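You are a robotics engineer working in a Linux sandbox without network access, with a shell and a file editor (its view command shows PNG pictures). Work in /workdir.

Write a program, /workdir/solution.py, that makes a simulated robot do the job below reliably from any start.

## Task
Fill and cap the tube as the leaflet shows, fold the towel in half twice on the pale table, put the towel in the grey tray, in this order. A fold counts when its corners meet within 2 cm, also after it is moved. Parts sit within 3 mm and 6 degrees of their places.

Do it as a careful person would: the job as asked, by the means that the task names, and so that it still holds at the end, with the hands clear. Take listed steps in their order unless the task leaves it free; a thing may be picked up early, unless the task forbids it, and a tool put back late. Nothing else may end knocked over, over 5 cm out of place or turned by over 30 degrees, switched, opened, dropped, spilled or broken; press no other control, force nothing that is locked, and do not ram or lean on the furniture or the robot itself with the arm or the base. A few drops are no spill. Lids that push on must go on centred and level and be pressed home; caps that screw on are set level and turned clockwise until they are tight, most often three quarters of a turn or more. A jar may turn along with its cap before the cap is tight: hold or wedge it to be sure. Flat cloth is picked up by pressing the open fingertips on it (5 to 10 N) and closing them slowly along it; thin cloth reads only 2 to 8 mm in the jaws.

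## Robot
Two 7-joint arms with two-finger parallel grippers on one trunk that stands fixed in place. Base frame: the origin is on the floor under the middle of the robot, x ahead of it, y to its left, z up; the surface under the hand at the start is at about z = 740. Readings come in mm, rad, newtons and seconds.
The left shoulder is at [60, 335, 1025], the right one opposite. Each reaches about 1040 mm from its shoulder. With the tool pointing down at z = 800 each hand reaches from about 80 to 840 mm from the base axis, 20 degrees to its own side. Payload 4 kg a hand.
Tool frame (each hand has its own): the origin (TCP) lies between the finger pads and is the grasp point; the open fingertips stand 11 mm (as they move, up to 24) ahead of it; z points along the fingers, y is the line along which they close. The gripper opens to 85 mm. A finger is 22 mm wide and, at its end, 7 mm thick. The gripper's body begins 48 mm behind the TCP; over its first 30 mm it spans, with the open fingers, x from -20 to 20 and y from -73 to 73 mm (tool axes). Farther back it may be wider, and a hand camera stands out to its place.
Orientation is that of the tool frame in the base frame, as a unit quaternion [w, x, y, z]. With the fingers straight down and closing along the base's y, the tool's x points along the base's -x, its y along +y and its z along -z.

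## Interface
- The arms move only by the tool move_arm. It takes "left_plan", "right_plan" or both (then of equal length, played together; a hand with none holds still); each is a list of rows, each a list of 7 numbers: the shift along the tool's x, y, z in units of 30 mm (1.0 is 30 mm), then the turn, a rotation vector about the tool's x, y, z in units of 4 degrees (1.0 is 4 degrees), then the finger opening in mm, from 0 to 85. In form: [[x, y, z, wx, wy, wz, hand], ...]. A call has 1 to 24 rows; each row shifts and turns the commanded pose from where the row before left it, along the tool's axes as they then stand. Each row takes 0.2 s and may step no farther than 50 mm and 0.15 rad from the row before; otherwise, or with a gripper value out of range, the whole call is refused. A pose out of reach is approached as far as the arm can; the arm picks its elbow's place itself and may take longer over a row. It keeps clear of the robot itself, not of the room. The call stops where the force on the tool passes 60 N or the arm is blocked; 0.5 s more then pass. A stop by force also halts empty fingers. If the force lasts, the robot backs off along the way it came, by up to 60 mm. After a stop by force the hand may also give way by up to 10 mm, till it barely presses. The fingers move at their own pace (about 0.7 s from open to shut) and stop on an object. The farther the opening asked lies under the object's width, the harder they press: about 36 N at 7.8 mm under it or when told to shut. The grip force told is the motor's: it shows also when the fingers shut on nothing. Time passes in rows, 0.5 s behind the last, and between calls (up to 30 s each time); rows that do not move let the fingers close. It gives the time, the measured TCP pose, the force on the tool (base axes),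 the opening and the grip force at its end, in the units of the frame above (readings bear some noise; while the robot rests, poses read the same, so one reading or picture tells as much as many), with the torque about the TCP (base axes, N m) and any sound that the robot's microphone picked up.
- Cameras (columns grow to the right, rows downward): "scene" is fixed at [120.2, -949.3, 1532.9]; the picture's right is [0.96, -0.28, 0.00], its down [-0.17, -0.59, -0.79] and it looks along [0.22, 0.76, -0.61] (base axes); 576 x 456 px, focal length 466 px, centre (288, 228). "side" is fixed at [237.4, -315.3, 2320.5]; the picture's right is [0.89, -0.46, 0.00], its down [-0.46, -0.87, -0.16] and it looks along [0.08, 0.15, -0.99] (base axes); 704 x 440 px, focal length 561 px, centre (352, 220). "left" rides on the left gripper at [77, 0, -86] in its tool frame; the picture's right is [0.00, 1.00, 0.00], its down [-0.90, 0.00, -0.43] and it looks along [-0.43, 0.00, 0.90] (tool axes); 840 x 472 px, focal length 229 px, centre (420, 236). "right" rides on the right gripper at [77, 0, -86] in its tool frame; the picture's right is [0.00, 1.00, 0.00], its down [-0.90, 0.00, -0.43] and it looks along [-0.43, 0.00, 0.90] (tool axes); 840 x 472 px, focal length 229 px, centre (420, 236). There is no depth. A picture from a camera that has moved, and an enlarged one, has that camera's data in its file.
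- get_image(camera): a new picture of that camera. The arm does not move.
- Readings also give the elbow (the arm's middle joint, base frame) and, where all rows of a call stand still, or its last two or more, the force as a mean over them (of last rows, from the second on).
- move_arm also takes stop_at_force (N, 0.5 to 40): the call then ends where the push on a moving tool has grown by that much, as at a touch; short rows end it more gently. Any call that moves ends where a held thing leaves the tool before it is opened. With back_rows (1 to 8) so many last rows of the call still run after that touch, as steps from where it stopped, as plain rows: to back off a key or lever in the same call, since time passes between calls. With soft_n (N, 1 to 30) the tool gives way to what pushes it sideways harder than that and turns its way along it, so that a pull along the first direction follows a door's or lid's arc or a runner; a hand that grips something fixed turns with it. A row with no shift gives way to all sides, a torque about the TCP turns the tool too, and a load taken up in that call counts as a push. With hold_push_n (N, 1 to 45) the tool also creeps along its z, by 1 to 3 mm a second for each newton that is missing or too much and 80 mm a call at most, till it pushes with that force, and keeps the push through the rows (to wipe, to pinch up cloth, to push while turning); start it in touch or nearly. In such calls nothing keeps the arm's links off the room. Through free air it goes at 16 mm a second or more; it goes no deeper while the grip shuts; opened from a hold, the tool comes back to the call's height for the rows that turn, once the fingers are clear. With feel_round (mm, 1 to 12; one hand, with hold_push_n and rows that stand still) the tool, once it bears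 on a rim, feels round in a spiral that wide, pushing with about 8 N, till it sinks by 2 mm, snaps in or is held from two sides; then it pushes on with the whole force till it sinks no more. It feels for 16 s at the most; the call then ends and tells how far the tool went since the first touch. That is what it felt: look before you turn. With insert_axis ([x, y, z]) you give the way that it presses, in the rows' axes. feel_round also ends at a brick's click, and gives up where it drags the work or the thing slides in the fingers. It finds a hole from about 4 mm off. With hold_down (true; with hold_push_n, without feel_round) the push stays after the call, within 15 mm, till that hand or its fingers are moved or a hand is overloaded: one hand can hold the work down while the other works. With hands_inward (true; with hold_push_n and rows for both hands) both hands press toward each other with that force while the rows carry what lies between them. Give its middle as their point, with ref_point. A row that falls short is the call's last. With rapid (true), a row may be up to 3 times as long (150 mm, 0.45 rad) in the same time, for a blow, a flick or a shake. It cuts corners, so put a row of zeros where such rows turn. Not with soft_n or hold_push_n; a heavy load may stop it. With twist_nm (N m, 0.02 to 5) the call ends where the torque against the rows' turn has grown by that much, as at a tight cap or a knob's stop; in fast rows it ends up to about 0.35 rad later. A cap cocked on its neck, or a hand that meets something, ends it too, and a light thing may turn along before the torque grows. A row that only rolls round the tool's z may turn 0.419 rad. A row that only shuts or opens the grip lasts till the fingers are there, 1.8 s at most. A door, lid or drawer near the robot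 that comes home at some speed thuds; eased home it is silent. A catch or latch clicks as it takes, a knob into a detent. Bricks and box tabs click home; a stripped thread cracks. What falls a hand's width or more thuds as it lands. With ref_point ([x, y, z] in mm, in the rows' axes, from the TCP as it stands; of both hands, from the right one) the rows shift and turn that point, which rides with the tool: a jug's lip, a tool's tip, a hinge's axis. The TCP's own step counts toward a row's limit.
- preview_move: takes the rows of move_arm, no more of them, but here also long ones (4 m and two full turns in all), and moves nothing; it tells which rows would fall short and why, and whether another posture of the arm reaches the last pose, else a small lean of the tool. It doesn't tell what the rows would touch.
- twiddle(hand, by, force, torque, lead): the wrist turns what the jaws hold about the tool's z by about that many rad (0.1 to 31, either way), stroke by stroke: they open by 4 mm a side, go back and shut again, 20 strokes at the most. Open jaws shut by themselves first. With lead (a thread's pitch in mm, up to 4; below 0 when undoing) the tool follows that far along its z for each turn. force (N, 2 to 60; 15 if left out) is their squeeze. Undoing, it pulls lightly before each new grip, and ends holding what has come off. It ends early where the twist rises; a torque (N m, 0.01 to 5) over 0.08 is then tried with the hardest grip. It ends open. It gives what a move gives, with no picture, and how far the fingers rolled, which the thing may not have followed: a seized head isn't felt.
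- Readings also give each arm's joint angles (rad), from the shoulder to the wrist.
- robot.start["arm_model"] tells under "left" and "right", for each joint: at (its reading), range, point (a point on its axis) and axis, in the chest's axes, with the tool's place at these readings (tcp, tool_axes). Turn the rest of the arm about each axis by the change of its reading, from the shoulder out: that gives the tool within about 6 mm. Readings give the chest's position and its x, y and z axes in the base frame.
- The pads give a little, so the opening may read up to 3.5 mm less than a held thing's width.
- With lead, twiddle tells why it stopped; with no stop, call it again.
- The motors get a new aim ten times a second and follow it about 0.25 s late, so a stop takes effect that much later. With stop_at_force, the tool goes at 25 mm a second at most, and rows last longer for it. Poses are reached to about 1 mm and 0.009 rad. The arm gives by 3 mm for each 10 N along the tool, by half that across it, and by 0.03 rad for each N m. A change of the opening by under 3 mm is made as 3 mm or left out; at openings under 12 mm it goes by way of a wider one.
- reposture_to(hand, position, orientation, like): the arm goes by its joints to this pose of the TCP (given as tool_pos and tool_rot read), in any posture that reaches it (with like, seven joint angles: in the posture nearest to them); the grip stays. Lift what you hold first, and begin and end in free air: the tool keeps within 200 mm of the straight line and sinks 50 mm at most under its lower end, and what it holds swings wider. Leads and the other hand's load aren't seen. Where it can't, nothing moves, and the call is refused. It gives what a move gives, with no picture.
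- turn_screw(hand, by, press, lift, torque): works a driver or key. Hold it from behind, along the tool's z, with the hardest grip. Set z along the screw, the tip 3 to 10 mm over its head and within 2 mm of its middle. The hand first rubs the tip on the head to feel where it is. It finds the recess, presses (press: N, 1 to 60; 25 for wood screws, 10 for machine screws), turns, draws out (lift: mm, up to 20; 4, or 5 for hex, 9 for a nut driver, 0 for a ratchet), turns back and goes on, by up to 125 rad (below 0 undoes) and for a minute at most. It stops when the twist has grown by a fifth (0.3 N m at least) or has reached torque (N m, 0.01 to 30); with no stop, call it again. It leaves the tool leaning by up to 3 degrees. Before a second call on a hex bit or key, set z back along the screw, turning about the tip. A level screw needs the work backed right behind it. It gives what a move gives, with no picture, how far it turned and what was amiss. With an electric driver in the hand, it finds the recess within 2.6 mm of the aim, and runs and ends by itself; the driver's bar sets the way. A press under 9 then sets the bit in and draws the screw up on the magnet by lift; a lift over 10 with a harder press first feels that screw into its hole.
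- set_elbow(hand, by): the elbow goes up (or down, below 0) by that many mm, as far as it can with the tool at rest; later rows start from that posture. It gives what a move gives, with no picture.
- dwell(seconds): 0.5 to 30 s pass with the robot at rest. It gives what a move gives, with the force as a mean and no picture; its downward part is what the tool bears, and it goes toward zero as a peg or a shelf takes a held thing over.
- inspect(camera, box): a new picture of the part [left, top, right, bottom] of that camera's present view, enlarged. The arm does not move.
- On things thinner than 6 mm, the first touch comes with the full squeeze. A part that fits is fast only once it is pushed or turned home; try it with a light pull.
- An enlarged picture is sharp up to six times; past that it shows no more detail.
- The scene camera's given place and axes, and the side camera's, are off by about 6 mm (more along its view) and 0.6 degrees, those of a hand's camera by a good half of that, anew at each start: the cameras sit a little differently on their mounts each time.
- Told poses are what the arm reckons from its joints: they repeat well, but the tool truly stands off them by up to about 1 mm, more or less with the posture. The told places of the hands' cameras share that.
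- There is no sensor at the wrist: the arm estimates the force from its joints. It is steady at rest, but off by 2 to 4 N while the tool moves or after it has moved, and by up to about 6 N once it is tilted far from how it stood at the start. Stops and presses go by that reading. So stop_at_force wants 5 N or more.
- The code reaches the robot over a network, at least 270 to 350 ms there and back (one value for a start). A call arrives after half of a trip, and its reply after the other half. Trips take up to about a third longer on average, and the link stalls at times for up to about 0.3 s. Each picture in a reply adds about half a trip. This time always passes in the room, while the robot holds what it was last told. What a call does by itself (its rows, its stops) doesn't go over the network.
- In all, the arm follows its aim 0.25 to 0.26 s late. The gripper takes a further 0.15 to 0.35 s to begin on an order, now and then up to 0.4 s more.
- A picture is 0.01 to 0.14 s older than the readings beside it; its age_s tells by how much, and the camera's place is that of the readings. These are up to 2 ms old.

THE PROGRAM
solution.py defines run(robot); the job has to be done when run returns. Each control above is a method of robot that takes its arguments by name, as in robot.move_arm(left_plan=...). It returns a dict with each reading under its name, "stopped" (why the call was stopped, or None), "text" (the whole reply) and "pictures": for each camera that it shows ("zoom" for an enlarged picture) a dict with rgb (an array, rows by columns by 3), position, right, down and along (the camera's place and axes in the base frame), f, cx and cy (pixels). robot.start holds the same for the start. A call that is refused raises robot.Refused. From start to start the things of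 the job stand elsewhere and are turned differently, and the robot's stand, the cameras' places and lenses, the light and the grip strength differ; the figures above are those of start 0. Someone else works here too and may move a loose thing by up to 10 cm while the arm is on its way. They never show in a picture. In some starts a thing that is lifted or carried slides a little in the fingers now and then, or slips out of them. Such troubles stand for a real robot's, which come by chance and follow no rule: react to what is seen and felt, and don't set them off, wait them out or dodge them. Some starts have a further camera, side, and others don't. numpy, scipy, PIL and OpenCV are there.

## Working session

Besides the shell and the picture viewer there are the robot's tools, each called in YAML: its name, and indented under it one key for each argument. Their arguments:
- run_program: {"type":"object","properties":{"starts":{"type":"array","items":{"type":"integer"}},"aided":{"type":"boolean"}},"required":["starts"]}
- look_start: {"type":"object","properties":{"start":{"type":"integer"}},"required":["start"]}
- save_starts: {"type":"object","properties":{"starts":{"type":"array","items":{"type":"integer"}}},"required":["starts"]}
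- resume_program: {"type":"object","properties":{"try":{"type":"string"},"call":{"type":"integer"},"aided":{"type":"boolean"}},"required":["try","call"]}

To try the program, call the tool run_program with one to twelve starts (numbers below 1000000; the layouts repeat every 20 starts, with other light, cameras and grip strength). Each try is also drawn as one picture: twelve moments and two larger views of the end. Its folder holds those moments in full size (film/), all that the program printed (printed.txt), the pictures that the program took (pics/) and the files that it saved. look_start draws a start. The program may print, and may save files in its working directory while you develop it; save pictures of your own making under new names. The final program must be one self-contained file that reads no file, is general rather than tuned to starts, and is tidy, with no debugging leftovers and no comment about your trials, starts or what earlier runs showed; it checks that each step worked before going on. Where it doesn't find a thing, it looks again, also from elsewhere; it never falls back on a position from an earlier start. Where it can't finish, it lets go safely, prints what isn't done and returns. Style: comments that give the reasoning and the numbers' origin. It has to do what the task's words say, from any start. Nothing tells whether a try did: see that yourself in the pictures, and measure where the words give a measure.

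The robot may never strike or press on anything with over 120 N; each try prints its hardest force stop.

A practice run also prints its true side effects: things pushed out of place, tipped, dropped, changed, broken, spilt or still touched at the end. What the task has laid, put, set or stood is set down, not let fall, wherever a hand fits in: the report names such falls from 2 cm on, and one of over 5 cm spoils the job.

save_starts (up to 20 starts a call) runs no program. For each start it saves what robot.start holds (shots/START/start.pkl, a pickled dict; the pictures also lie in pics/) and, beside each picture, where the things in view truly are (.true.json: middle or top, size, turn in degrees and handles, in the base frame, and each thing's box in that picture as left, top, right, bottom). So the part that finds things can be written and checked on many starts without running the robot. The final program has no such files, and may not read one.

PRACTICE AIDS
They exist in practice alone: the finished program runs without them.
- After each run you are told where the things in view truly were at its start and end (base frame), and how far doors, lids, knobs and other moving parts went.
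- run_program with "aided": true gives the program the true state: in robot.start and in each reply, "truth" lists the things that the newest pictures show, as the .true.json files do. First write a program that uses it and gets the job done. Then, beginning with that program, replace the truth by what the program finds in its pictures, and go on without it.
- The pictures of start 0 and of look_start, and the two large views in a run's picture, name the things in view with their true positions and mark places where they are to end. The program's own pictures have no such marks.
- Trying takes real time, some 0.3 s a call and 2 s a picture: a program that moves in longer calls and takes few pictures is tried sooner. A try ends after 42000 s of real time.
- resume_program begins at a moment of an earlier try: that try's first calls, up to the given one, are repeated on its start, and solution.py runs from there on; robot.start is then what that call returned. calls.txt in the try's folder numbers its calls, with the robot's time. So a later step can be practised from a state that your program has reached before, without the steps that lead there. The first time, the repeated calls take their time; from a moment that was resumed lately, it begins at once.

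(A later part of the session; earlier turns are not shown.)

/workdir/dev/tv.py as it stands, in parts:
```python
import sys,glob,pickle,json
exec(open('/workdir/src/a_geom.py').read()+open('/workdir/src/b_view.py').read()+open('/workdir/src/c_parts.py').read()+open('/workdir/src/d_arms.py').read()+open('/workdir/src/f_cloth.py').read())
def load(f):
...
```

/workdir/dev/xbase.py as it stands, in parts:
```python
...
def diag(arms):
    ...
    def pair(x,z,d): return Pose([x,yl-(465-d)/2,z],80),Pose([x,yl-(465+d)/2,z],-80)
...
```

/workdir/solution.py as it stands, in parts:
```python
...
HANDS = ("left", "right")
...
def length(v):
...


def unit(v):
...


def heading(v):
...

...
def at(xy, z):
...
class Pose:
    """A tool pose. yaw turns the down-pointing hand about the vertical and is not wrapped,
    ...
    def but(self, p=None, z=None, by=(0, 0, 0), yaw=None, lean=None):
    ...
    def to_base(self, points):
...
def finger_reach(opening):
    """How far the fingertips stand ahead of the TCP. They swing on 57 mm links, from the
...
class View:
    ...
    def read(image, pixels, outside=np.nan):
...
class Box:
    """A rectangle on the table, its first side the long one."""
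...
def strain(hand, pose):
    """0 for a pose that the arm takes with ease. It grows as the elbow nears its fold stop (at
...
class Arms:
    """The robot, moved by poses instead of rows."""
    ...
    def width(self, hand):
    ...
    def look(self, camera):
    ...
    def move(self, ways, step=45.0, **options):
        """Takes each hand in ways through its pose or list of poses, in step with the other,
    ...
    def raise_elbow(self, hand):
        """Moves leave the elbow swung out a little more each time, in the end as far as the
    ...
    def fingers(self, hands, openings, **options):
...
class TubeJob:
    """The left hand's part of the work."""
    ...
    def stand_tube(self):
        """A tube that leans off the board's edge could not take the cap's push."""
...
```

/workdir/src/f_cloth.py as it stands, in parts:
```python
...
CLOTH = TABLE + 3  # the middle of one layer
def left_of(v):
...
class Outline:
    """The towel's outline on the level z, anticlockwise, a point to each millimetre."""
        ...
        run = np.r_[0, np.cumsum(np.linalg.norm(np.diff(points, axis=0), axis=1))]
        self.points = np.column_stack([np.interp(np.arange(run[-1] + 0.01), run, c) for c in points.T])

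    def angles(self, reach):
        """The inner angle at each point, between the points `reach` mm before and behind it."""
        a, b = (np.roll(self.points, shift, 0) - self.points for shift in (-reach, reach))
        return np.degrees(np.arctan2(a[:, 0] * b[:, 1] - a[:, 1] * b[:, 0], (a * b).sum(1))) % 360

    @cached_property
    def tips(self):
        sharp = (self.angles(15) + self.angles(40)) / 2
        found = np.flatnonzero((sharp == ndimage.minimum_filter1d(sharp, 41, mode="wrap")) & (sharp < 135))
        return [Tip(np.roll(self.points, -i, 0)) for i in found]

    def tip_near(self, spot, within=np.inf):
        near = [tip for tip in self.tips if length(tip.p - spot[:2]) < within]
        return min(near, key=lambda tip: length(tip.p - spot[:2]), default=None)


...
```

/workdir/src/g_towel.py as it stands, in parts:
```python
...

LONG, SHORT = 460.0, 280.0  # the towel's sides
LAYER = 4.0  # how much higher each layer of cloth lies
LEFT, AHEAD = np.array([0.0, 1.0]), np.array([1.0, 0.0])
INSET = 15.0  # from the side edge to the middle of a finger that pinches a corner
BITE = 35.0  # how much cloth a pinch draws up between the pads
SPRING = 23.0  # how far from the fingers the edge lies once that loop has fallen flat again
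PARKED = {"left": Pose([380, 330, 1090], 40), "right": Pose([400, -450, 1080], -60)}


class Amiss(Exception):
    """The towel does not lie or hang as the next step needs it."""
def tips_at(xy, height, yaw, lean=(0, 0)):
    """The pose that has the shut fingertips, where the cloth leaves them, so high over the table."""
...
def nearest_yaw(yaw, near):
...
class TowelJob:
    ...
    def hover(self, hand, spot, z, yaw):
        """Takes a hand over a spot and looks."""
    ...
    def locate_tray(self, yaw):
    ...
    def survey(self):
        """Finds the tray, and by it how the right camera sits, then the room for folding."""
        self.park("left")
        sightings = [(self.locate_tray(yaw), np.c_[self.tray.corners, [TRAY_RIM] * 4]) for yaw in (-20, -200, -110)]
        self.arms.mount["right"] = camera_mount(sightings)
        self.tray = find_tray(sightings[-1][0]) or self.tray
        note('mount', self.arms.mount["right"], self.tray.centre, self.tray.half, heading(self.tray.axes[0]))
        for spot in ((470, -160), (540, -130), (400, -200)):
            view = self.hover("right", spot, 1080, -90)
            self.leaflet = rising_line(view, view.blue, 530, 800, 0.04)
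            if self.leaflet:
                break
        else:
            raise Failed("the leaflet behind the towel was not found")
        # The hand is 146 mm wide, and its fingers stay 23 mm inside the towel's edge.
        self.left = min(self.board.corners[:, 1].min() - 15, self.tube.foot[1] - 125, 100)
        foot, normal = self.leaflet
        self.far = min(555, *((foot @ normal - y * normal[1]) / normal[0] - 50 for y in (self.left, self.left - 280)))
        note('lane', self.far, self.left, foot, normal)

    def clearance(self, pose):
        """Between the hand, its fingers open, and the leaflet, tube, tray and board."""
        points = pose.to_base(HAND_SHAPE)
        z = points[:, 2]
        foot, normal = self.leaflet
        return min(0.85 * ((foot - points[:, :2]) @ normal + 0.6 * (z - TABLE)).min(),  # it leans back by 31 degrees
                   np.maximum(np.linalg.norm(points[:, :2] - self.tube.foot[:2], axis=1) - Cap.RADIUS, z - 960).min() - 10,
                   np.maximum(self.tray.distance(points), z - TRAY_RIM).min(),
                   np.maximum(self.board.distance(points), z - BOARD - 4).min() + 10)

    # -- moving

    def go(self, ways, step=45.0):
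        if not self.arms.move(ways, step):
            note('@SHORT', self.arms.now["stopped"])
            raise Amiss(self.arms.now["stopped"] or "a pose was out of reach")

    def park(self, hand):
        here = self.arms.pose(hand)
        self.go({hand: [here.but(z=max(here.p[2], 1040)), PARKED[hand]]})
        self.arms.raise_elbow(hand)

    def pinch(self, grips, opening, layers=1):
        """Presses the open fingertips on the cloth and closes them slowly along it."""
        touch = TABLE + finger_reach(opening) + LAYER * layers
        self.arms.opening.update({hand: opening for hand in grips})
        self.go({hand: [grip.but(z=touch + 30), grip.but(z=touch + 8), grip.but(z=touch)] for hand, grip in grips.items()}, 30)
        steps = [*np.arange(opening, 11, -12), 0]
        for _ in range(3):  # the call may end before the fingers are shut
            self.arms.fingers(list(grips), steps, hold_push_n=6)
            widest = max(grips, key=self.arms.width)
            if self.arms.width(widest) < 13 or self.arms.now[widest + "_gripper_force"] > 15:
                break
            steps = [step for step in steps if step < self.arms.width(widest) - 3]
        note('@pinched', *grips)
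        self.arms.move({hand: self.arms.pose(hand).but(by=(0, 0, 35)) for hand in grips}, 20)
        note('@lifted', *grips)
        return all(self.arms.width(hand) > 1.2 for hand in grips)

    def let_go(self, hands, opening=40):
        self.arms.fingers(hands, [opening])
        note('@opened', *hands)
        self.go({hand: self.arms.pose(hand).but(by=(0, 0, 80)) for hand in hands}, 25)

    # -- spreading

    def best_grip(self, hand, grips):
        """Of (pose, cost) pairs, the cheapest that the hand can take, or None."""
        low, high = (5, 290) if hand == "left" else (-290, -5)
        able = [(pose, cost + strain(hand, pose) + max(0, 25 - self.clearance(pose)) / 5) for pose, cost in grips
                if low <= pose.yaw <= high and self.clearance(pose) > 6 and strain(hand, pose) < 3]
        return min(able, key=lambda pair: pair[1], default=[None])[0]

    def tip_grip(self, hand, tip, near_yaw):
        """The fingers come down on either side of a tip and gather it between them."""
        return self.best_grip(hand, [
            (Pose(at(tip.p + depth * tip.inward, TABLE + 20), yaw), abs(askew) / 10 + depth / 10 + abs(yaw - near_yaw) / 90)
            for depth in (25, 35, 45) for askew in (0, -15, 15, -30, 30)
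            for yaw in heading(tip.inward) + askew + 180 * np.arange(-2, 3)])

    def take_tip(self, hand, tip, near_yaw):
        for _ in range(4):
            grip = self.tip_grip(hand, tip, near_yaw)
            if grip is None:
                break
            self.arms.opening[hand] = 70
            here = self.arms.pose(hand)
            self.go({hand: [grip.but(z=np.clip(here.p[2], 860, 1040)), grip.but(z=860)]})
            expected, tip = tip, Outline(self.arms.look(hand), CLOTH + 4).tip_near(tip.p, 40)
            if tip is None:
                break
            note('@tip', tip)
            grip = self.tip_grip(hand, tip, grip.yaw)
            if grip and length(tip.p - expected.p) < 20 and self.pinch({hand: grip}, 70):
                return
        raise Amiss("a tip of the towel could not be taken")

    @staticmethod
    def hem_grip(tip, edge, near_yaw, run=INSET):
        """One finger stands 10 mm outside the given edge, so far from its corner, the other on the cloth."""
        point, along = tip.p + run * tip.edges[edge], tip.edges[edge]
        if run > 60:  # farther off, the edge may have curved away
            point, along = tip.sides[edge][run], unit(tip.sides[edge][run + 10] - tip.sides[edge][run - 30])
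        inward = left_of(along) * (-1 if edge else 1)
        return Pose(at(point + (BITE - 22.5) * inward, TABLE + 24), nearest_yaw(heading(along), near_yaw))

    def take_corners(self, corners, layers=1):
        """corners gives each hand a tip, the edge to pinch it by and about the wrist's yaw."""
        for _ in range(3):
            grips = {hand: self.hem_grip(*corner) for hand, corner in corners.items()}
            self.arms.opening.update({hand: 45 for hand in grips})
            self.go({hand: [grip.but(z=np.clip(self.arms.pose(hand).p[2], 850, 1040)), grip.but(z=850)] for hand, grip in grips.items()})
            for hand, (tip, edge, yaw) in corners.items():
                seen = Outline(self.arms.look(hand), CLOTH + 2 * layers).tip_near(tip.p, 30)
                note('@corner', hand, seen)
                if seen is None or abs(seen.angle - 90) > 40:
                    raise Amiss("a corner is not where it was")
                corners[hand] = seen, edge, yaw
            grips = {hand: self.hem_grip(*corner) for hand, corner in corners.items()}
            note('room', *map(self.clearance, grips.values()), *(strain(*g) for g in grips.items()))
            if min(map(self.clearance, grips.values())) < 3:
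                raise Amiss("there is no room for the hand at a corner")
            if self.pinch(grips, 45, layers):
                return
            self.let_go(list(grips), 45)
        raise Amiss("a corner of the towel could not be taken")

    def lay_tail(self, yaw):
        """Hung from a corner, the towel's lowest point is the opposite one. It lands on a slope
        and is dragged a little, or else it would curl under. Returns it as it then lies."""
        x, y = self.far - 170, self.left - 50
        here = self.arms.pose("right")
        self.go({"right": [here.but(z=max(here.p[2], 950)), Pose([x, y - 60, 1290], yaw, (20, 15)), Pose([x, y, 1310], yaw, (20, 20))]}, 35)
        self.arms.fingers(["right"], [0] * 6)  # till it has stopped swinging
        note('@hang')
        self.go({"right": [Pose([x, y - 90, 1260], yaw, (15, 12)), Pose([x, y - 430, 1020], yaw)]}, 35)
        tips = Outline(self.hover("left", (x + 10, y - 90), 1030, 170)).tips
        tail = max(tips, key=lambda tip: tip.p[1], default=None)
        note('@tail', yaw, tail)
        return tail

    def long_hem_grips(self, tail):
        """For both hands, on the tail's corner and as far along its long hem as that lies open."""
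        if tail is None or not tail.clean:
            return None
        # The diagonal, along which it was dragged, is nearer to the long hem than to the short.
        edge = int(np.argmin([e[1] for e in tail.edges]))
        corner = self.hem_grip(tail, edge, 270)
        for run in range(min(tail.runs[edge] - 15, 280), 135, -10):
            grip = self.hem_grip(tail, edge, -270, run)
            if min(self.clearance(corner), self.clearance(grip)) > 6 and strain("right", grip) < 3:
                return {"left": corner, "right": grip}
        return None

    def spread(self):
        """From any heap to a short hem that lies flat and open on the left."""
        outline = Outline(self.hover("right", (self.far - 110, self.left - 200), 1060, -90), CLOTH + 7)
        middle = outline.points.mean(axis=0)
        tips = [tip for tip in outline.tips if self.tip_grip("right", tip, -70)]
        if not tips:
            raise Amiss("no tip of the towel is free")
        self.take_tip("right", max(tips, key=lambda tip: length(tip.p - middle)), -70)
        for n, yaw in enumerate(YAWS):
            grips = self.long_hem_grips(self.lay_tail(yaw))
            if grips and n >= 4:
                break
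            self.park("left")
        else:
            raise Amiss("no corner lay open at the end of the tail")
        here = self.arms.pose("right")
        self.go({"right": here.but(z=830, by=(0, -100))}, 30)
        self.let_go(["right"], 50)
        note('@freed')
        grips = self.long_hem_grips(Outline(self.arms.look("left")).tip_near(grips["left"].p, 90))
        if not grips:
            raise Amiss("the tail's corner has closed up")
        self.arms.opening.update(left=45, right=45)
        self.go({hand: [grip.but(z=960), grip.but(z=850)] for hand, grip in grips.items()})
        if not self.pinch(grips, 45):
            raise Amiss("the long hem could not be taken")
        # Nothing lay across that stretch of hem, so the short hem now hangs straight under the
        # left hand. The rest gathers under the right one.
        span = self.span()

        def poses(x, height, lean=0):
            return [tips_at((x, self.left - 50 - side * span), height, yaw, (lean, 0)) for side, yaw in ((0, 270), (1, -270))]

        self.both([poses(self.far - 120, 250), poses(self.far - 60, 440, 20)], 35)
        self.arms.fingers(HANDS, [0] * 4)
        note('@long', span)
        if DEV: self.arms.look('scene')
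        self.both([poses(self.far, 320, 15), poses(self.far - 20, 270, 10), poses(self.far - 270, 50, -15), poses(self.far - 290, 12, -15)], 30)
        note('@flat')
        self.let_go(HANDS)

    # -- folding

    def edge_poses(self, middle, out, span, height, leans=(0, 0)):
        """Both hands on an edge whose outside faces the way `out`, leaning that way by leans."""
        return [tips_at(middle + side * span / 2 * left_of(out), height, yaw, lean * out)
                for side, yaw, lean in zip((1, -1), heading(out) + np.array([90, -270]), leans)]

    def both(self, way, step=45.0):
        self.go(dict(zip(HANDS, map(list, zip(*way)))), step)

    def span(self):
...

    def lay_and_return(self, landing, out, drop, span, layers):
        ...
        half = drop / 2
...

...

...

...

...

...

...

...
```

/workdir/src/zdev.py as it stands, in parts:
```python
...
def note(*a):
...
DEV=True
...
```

View /tmp/m.png

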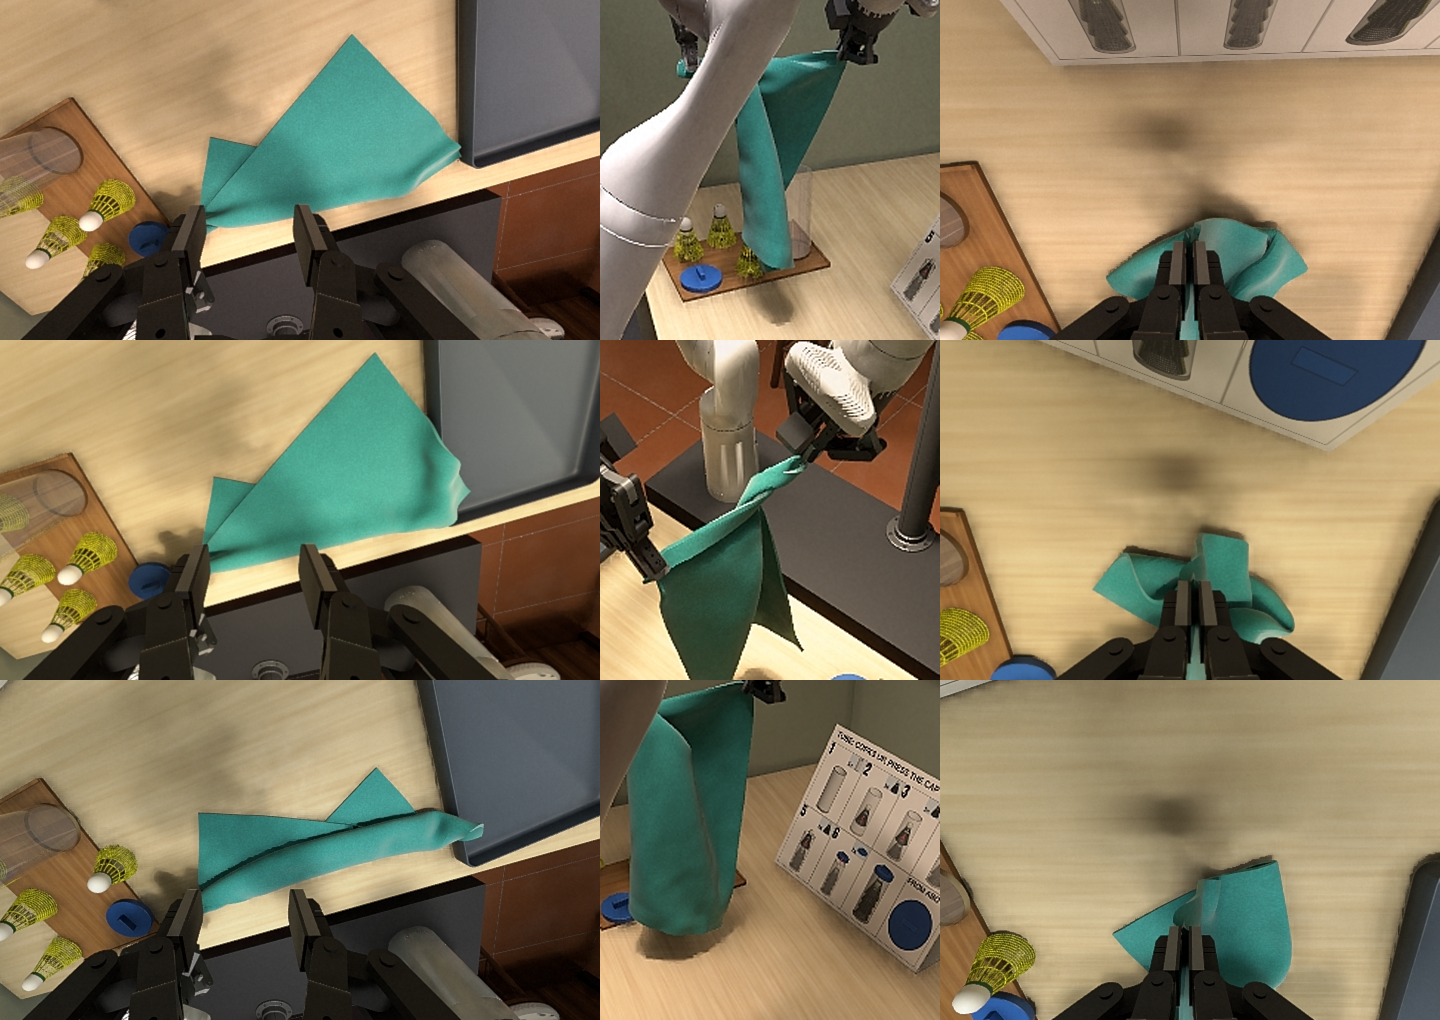

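```bash
cd /workdir && cp src/g_towel.py dev/g_towel_017.py && python - <<'E'
s=open('src/g_towel.py').read()
head=s[:s.index('    # -- moving')]
head=head.replace('LONG, SHORT = 460.0, 280.0','LONG, SHORT = 453.0, 280.0').replace('LAYER = 4.0','LAYER = 5.0')
head=head.replace('''PARKED = {"left": Pose([380, 330, 1090], 40), "right": Pose([400, -450, 1080], -60)}\n''','''PARKED = {"left": (400, 260, 1070), "right": (420, -450, 1070)}\n''')
head=head.replace('self.park("left")','self.park("left", 90)')
body='''    # -- moving

    def go(self, ways, step=45.0):
        if not self.arms.move(ways, step):
            note('@SHORT', self.arms.now["stopped"])
            raise Amiss(self.arms.now["stopped"] or "a pose was out of reach")

    def both(self, way, step=45.0):
        self.go(dict(zip(HANDS, map(list, zip(*way)))), step)

    def rest(self):
        """Lets what hangs from the hands stop swinging."""
        self.arms.now = self.arms.robot.dwell(seconds=1.5)

    def span(self):
        return length(np.subtract(*(self.arms.pose(hand).to_base([0, 0, finger_reach(4)]) for hand in HANDS)))

    def park(self, hand, yaw):
        here = self.arms.pose(hand)
        self.go({hand: [here.but(z=max(here.p[2], 1040)), Pose(PARKED[hand], yaw)]})
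        self.arms.raise_elbow(hand)

    def reach_over(self, grips, opening):
        """One hand after the other comes to stand over its grip."""
        for hand in sorted(grips, reverse=True):
            self.arms.opening[hand] = opening
            self.go({hand: [grips[hand].but(z=np.clip(self.arms.pose(hand).p[2], 860, 1040)), grips[hand].but(z=860)]})

    def pinch(self, grips, opening, layers=1, push=6):
        """Presses the open fingertips on the cloth and closes them slowly along it."""
        touch = finger_reach(opening) - finger_reach(4) + 3 * layers + 1
        self.arms.opening.update({hand: opening for hand in grips})
        self.go({hand: [grip.but(by=(0, 0, touch + above)) for above in (30, 8, 0)] for hand, grip in grips.items()}, 30)
        steps = [*np.arange(opening, 11, -12), 0]
        for _ in range(3):  # the call may end before the fingers are shut
            self.arms.fingers(list(grips), steps, hold_push_n=push)
            widest = max(grips, key=self.arms.width)
            if self.arms.width(widest) < 13 or self.arms.now[widest + "_gripper_force"] > 15:
                break
            steps = [step for step in steps if step < self.arms.width(widest) - 3]
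        note('@pinched', *grips)
        self.arms.move({hand: self.arms.pose(hand).but(by=(0, 0, 35)) for hand in grips}, 20)
        if layers > 1: note('@lifted', *grips)
        return all(self.arms.width(hand) > 1.2 for hand in grips)

    def let_go(self, hands, opening=40):
        self.arms.fingers(hands, [opening])
        self.go({hand: self.arms.pose(hand).but(by=(0, 0, 80)) for hand in hands}, 25)

    # -- taking hold

    def tip_grip(self, hand, tip, near_yaw):
        """The fingers come down on either side of a tip and gather it between them."""
        low, high = (5, 290) if hand == "left" else (-290, -5)
        grips = [(tips_at(tip.p + depth * tip.inward, 0, yaw), abs(askew) / 10 + depth / 10 + abs(yaw - near_yaw) / 90)
                 for depth in (25, 35, 45) for askew in (0, -15, 15, -30, 30)
                 for yaw in heading(tip.inward) + askew + 180 * np.arange(-2, 3) if low <= yaw <= high]
        able = [(pose, cost + strain(hand, pose) + max(0, 25 - self.clearance(pose)) / 5) for pose, cost in grips
                if self.clearance(pose) > 6 and strain(hand, pose) < 3]
        return min(able, key=lambda pair: pair[1], default=[None])[0]

    def take_tip(self, hand, tips, near_yaw):
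        """Takes the first of these tips that the hand can get at."""
        tip = next((tip for tip in tips if self.tip_grip(hand, tip, near_yaw)), None)
        for _ in range(4):
            grip = tip and self.tip_grip(hand, tip, near_yaw)
            if not grip:
                break
            self.reach_over({hand: grip}, 70)
            expected, tip = tip, Outline(self.arms.look(hand), CLOTH + 4).tip_near(tip.p, 40)
            grip = tip and self.tip_grip(hand, tip, grip.yaw)
            note('tip', tip)
            if grip and length(tip.p - expected.p) < 20 and self.pinch({hand: grip}, 70):
                return
        raise Amiss("a tip of the towel could not be taken")

    @staticmethod
    def hem_grip(tip, edge, near_yaw, run=INSET, lean=0):
        """One finger stands 10 mm outside the given edge, so far from its corner, the other on
        the cloth. The hand may lean away from the corner."""
        point, along = tip.p + run * tip.edges[edge], tip.edges[edge]
        if run > 60:  # farther off, the edge may have curved away
            point, along = tip.sides[edge][run], unit(tip.sides[edge][run + 10] - tip.sides[edge][run - 30])
        inward = left_of(along) * (-1 if edge else 1)
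        return tips_at(point + (BITE - 22.5) * inward, 0, nearest_yaw(heading(along), near_yaw), -lean * along)

    def take_corners(self, corners):
        """corners gives each hand a tip, the edge to pinch it by and about the wrist's yaw."""
        for _ in range(3):
            self.reach_over({hand: self.hem_grip(*corner) for hand, corner in corners.items()}, 45)
            for hand, (tip, edge, yaw) in corners.items():
                seen = Outline(self.arms.look(hand)).tip_near(tip.p, 30)
                note('corner', hand, seen)
                if seen is None or abs(seen.angle - 90) > 40:
                    raise Amiss("a corner is not where it was")
                corners[hand] = seen, edge, yaw
            grips = {hand: self.hem_grip(*corner) for hand, corner in corners.items()}
            if min(map(self.clearance, grips.values())) < 3:
                raise Amiss("there is no room for the hand at a corner")
            if self.pinch(grips, 45):
                return
            self.let_go(list(grips), 45)
        raise Amiss("a corner of the towel could not be taken")

    # -- spreading

    def overlook(self, z, next_yaw):
        """The towel's outline from above, with the left hand out of the way."""
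        self.park("left", next_yaw)
        return Outline(self.hover("right", (self.far - 110, self.left - 180), 1060, -90), z)

    def lay_tail(self):
        """Hung from a corner, the towel's lowest point is the opposite one. It is laid out as a
        tail to the left."""
        x, y = self.far - 170, self.left - 50
        here = self.arms.pose("right")
        self.go({"right": [here.but(z=max(here.p[2], 950)), Pose([x, y - 60, 1290], -80, (20, 15)), Pose([x, y, 1310], -80, (20, 20))]}, 35)
        self.rest()
        self.go({"right": [Pose([x, y - 90, 1260], -80, (15, 12)), Pose([x, y - 380, 1020], -80)]}, 35)

    def lay_flaps(self, span):
        """With a diagonal held, the other two corners hang down, and are laid out ahead."""
        def poses(x, height, lean=0):  # near its shoulder the right hand has to lean
            return tips_at((x, self.left - 20), height, 90), tips_at((x, self.left - 20 - span), height, -90, (lean, 0))

        self.both([poses(self.far - 130, 240), poses(self.far - 10, 320)], 35)
        self.rest()
        note('@diagonal', span)
        self.both([poses(self.far, 290), poses(self.far - 110, 210), poses(self.far - 230, 80, -20), poses(self.far - 265, 45, -25)], 30)

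    def flap_grips(self, outline):
        """For both hands: on the corner of the left flap, and as far along its long hem as that lies single."""
        for tip in sorted(outline.tips, key=lambda tip: -tip.p[1]):
            if tip.clean and tip.p[1] > self.left - 250 and 215 < heading(tip.edges[1]) % 360 < 290:
                corner = self.hem_grip(tip, 1, 270)
                for run in range(min(tip.runs[1] - 35, 220), 104, -10):
                    # Upright hands need 125 mm between their fingers; each degree of lean saves two.
                    grip = self.hem_grip(tip, 1, -270, run, max(0, 145 - run) / 2)
                    if min(self.clearance(corner), self.clearance(grip)) > 6 and strain("right", grip) < 3:
                        return {"left": corner, "right": grip}
        return None

    def lay_sheet(self):
        """Nothing lay across the held stretch of hem, so the short hem hangs straight under the
        left hand. The rest gathers under the right one."""
        span = self.span()
        aside = max(0, 130 - span) / 2

        def poses(x, height, lean=0):
            return [tips_at((x, self.left - 55), height, 270, (lean, 0)),
                    tips_at((x, self.left - 55 - span), height, -270, (lean, aside))]

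        self.both([poses(self.far - 120, 250), poses(self.far - 110, 440, 20)], 35)
        self.rest()
        note('@long', span)
        if MODE['away']:
            near = self.far - SHORT
            self.both([poses(near + 40, 330, 10), poses(near - 20, 275, 5), poses(near + 70, 232), poses(near + 235, 50), poses(near + 255, 14, -15)], 30)
        else:
            self.both([poses(self.far - 30, 330, 15), poses(self.far + 15, 275, 10), poses(self.far - 70, 232),
                       poses(self.far - 225, 50), poses(self.far - 240, 14, 0)], 30)
        self.let_go(HANDS)

    def short_hem(self, outline):
        """The near and the far corner of a short hem that lies open on the left, or None."""
        return next(((a, b) for a in outline.tips for b in outline.tips
                     if unit(b.p - a.p) @ AHEAD > 0.85 and abs(length(a.p - b.p) - SHORT) < 20
                     and unit(b.p - a.p) @ a.edges[1] > 0.95 and unit(a.p - b.p) @ b.edges[0] > 0.95
                     and max(abs(a.angle - 90), abs(b.angle - 90)) < 25), None)

    def spread(self):
        """From any heap to both hands on the corners of a short hem."""
        outline = self.overlook(CLOTH + 7, 90)
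        middle = outline.points.mean(axis=0)
        self.take_tip("right", sorted(outline.tips, key=lambda tip: -length(tip.p - middle)), -70)
        self.lay_tail()
        for n, span in enumerate(SPANS):
            outline = Outline(self.hover("left", (self.far - 150, self.left - 120), 1030, 170), CLOTH + 2)
            if n:
                note('@flaps', *[t for t in outline.tips if t.p[0] > 380])
                if self.flap_grips(outline) and n >= 2:
                    break
            self.take_tip("left", sorted(outline.tips, key=lambda tip: -tip.p[1] + (n > 0) * tip.p[0]), 90)
            self.lay_flaps(span)
            self.let_go(["left"], 50)
        else:
            raise Amiss("no flap lay open")
        self.let_go(["right"], 50)
        grips = self.flap_grips(self.overlook(CLOTH, 250))
        if not grips:
            raise Amiss("the flap has closed up")
        self.reach_over(grips, 45)
        if not self.pinch(grips, 45):
            raise Amiss("the long hem could not be taken")
        self.lay_sheet()
        outline = self.overlook(CLOTH, 180)
        note('@sheet', *[t for t in outline.tips if t.p[1] > self.left - 110])
        hem = self.short_hem(outline)
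        if not hem:
            raise Amiss("the short hem did not come to lie open")
        self.take_corners({"left": (hem[0], 1, 180), "right": (hem[1], 0, -180)})

    # -- folding

    def first_fold(self):
        """Lifts the held hem till the towel hangs free, lays half of it from left to right and
        brings the held hem back onto the landed one."""
        landing, out, span = np.array([self.far - SHORT / 2, self.left - 30]), LEFT, self.span()
        half, free = LONG / 2, LONG - BITE + 5  # what hangs from the fingertips

        def poses(back, height, leans=(0, 0)):
            return [tips_at(landing - back * out + side * span / 2 * left_of(out), height, yaw, lean * out)
                    for side, yaw, lean in zip((1, -1), heading(out) + np.array([90, -270]), leans)]

        hang, turning = (-25, 45), (-30, 0)  # the leans keep the arms within reach and apart
        self.both([poses(30, 250, (-10, 10)), poses(-45, free + 18, hang)], 25)
        self.rest()
        note('@hanging')
        self.both([poses(0, free, hang), poses(60, free - 18, hang), poses(half + 40, free - half + 5, turning)], 22)
        note('@turning')
        reach = half - SPRING

        def arc(angle):
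            a = np.radians(angle)
            return half - reach * np.sin(a) ** 1.3, MODE['drop'] + (free - half) * np.cos(a) ** 1.3

        self.both([poses(*arc(a), np.multiply(turning, 1 - a / 60)) for a in (15, 30, 45)], 25)
        ends = []
        for hand, side in zip(HANDS, (1, -1)):
            corner = landing + side * (span / 2 + INSET) * left_of(out)
            tip = Outline(self.arms.look(hand)).tip_near(corner, 90)
            note('@landed', hand, tip)
            if tip is None:
                raise Amiss("the lower hem did not land flat")
            ends.append(tip.p)
        landing, out = np.mean(ends, axis=0), left_of(unit(ends[1] - ends[0]))
        lean = (-MODE['lean'],) * 2
        self.both([poses(*arc(a), np.multiply(lean, (a - 45) / 45)) for a in (60, 72, 82, 89.99)], 15)
        note('@down')
        self.let_go(HANDS)
        note('@FOLD1')
        if DEV:
            for hand in HANDS: self.arms.look(hand)

    def second_fold(self):
        """Lifted by its middle line, the towel hangs with its halves together, and is laid down so."""
        corners = self.overlook(CLOTH + LAYER, 270).corners
        note('corners', *corners)
        ends = [corners[:2], corners[:1:-1]]  # left and right, each with its far corner first
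        middles = [end.mean(axis=0) for end in ends]
        across = unit(middles[0] - middles[1])
        grips = {hand: tips_at(middle - side * (INSET + 3) * across, 0, nearest_yaw(heading(end[0] - end[1]) + 90, yaw))
                 for hand, middle, end, side, yaw in zip(HANDS, middles, ends, (1, -1), (270, -270))}
        opening = MODE['mid']
        self.reach_over(grips, opening)
        if DEV:
            for hand in HANDS: self.arms.look(hand)
        if not self.pinch(grips, opening, 2, 8):
            raise Amiss("the middle line could not be taken")
        ahead, free = -left_of(across), (SHORT - opening) / 2 + 5

        def poses(along, height, lean=0):
            return [tips_at(grip.p[:2] + (along - 70) * ahead, height, grip.yaw, -lean * ahead) for grip in grips.values()]

        self.both([poses(70, free + 25), poses(-45, free + 22)], 15)
        self.rest()
        note('@hanging')
        self.both([poses(0, free), poses(50, free - 15), poses(free + 15, 45, 10), poses(free + 45, 22, 20)], 15)
        note('@down')
        self.let_go(HANDS, 45)
        note('@FOLD2')

    def put_in_tray(self):
        """Takes the packet by the end with the first fold, and lays it along the tray."""
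        self.park("left", 180)
        self.locate_tray(-90)
        corners = self.overlook(CLOTH + 2 * LAYER, 180).corners
        note('corners', *corners)
        end, other = corners[2:].mean(axis=0), corners[:2].mean(axis=0)
        inward = unit(other - end)
        if DEV:
            self.hover("right", other, 900, -180)
        opening, lean = 65, MODE['scoop']
        grip = tips_at(end + (opening / 2 - 10) * inward, 0, nearest_yaw(heading(inward) + 90, -180), lean * inward)
        self.reach_over({"right": grip}, opening)
        if not self.pinch({"right": grip}, opening, 4, 10):
            raise Amiss("the folded towel could not be taken")
        ahead, size = self.tray.axes[0], length(other - end)
        yaw, free = heading(ahead) - 90, size - 45
        self.go({"right": [tips_at(end + 40 * inward, 120, grip.yaw), tips_at(end + 110 * inward, free + 60, grip.yaw)]}, 20)
        note('@hanging')

        def pose(along, height, lean=0):
            return tips_at(self.tray.centre + along * ahead, height, yaw, lean * ahead)

        self.go({"right": [pose(-150, free + 60, -15), pose(-190, free + 25, -20)]}, 25)
        self.rest()
        self.go({"right": [pose(-130, free + 5, -15), pose(-60, free - 20), pose(size / 2 - 55, 60, -10), pose(size / 2 - 35, 28, -20)]}, 15)
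        note('@down')
        self.let_go(["right"], 55)
        note('@TRAY')
        if DEV:
            self.hover("right", self.tray.centre, 1000, -90)

    def run(self):
        self.survey()
        for _ in range(2):
            try:
                self.spread()
                self.first_fold()
                break
            except Amiss as trouble:
                note('@AMISS', trouble)
                self.arms.fingers(HANDS, [60])
                self.arms.move({hand: self.arms.pose(hand).but(z=max(self.arms.pose(hand).p[2], 950)) for hand in HANDS})
        else:
            return
        self.second_fold()
        self.put_in_tray()
'''
open('src/g_towel.py','w').write(head+body)
f=open('src/f_cloth.py').read()
f=f.replace('''    def tip_near(''','''    @cached_property
    def corners(self):
        """Of a towel that lies square: far left, near left, near right and far right."""
        axes = Box(self.points).axes
        axes = axes if abs(axes[0, 0]) > abs(axes[0, 1]) else np.array([axes[1] * np.sign(axes[1, 0]), axes[0] * np.sign(axes[0, 1])])
        return np.array([self.points[np.argmax(self.points @ (np.array(way) @ axes))] for way in ((1, 1), (-1, 1), (-1, -1), (1, -1))])

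    def tip_near(''')
open('src/f_cloth.py','w').write(f)
E
cat > dev/x18.py <<'E'
def job(robot):
    global SPANS, MODE
    g=int(robot.start['left_tool_pos'][0]*10)%4; h=int(robot.start['left_tool_pos'][2]*10)
    SPANS=list(np.roll([450,410,370],h%3))*2
    MODE=dict(away=g%2,drop=14,lean=20*(h//3%2),mid=(45,60)[g//2],scoop=(0,15)[h%2])
    note('MODE',MODE,SPANS[:3])
    arms=Arms(robot)
    arms.go("right", Pose([400, -400, 1080], -10))
    tj=TubeJob(arms); tj.survey(); tj.stand_tube()
    TowelJob(arms,tj.board,tj.tube).run()
E
cat src/[a-g]_*.py src/zdev.py dev/x18.py > solution.py && python -c "
import ast;ast.parse(open('solution.py').read())
import pickle
for s in range(20):
    p=pickle.load(open(f'shots/{s}/start.pkl','rb'))['left_tool_pos']; g=int(p[0]*10)%4;h=int(p[2]*10); print(s,g%2,g//2,h%3,h//3%2,h%2,end=' | ')
"
```

```text
0 1 0 0 1 1 | 1 0 1 2 1 1 | 2 0 1 1 0 1 | 3 1 0 0 0 0 | 4 1 0 0 0 0 | 5 0 1 2 1 1 | 6 0 1 2 0 0 | 7 1 0 1 1 0 | 8 0 0 1 0 1 | 9 1 0 0 0 0 | 10 1 0 0 1 1 | 11 0 1 2 1 1 | 12 0 0 1 0 1 | 13 0 0 0 0 0 | 14 0 1 1 1 0 | 15 0 0 1 0 1 | 16 1 0 0 0 0 | 17 0 0 0 1 1 | 18 1 1 2 0 0 | 19 1 1 2 0 0 | 
```

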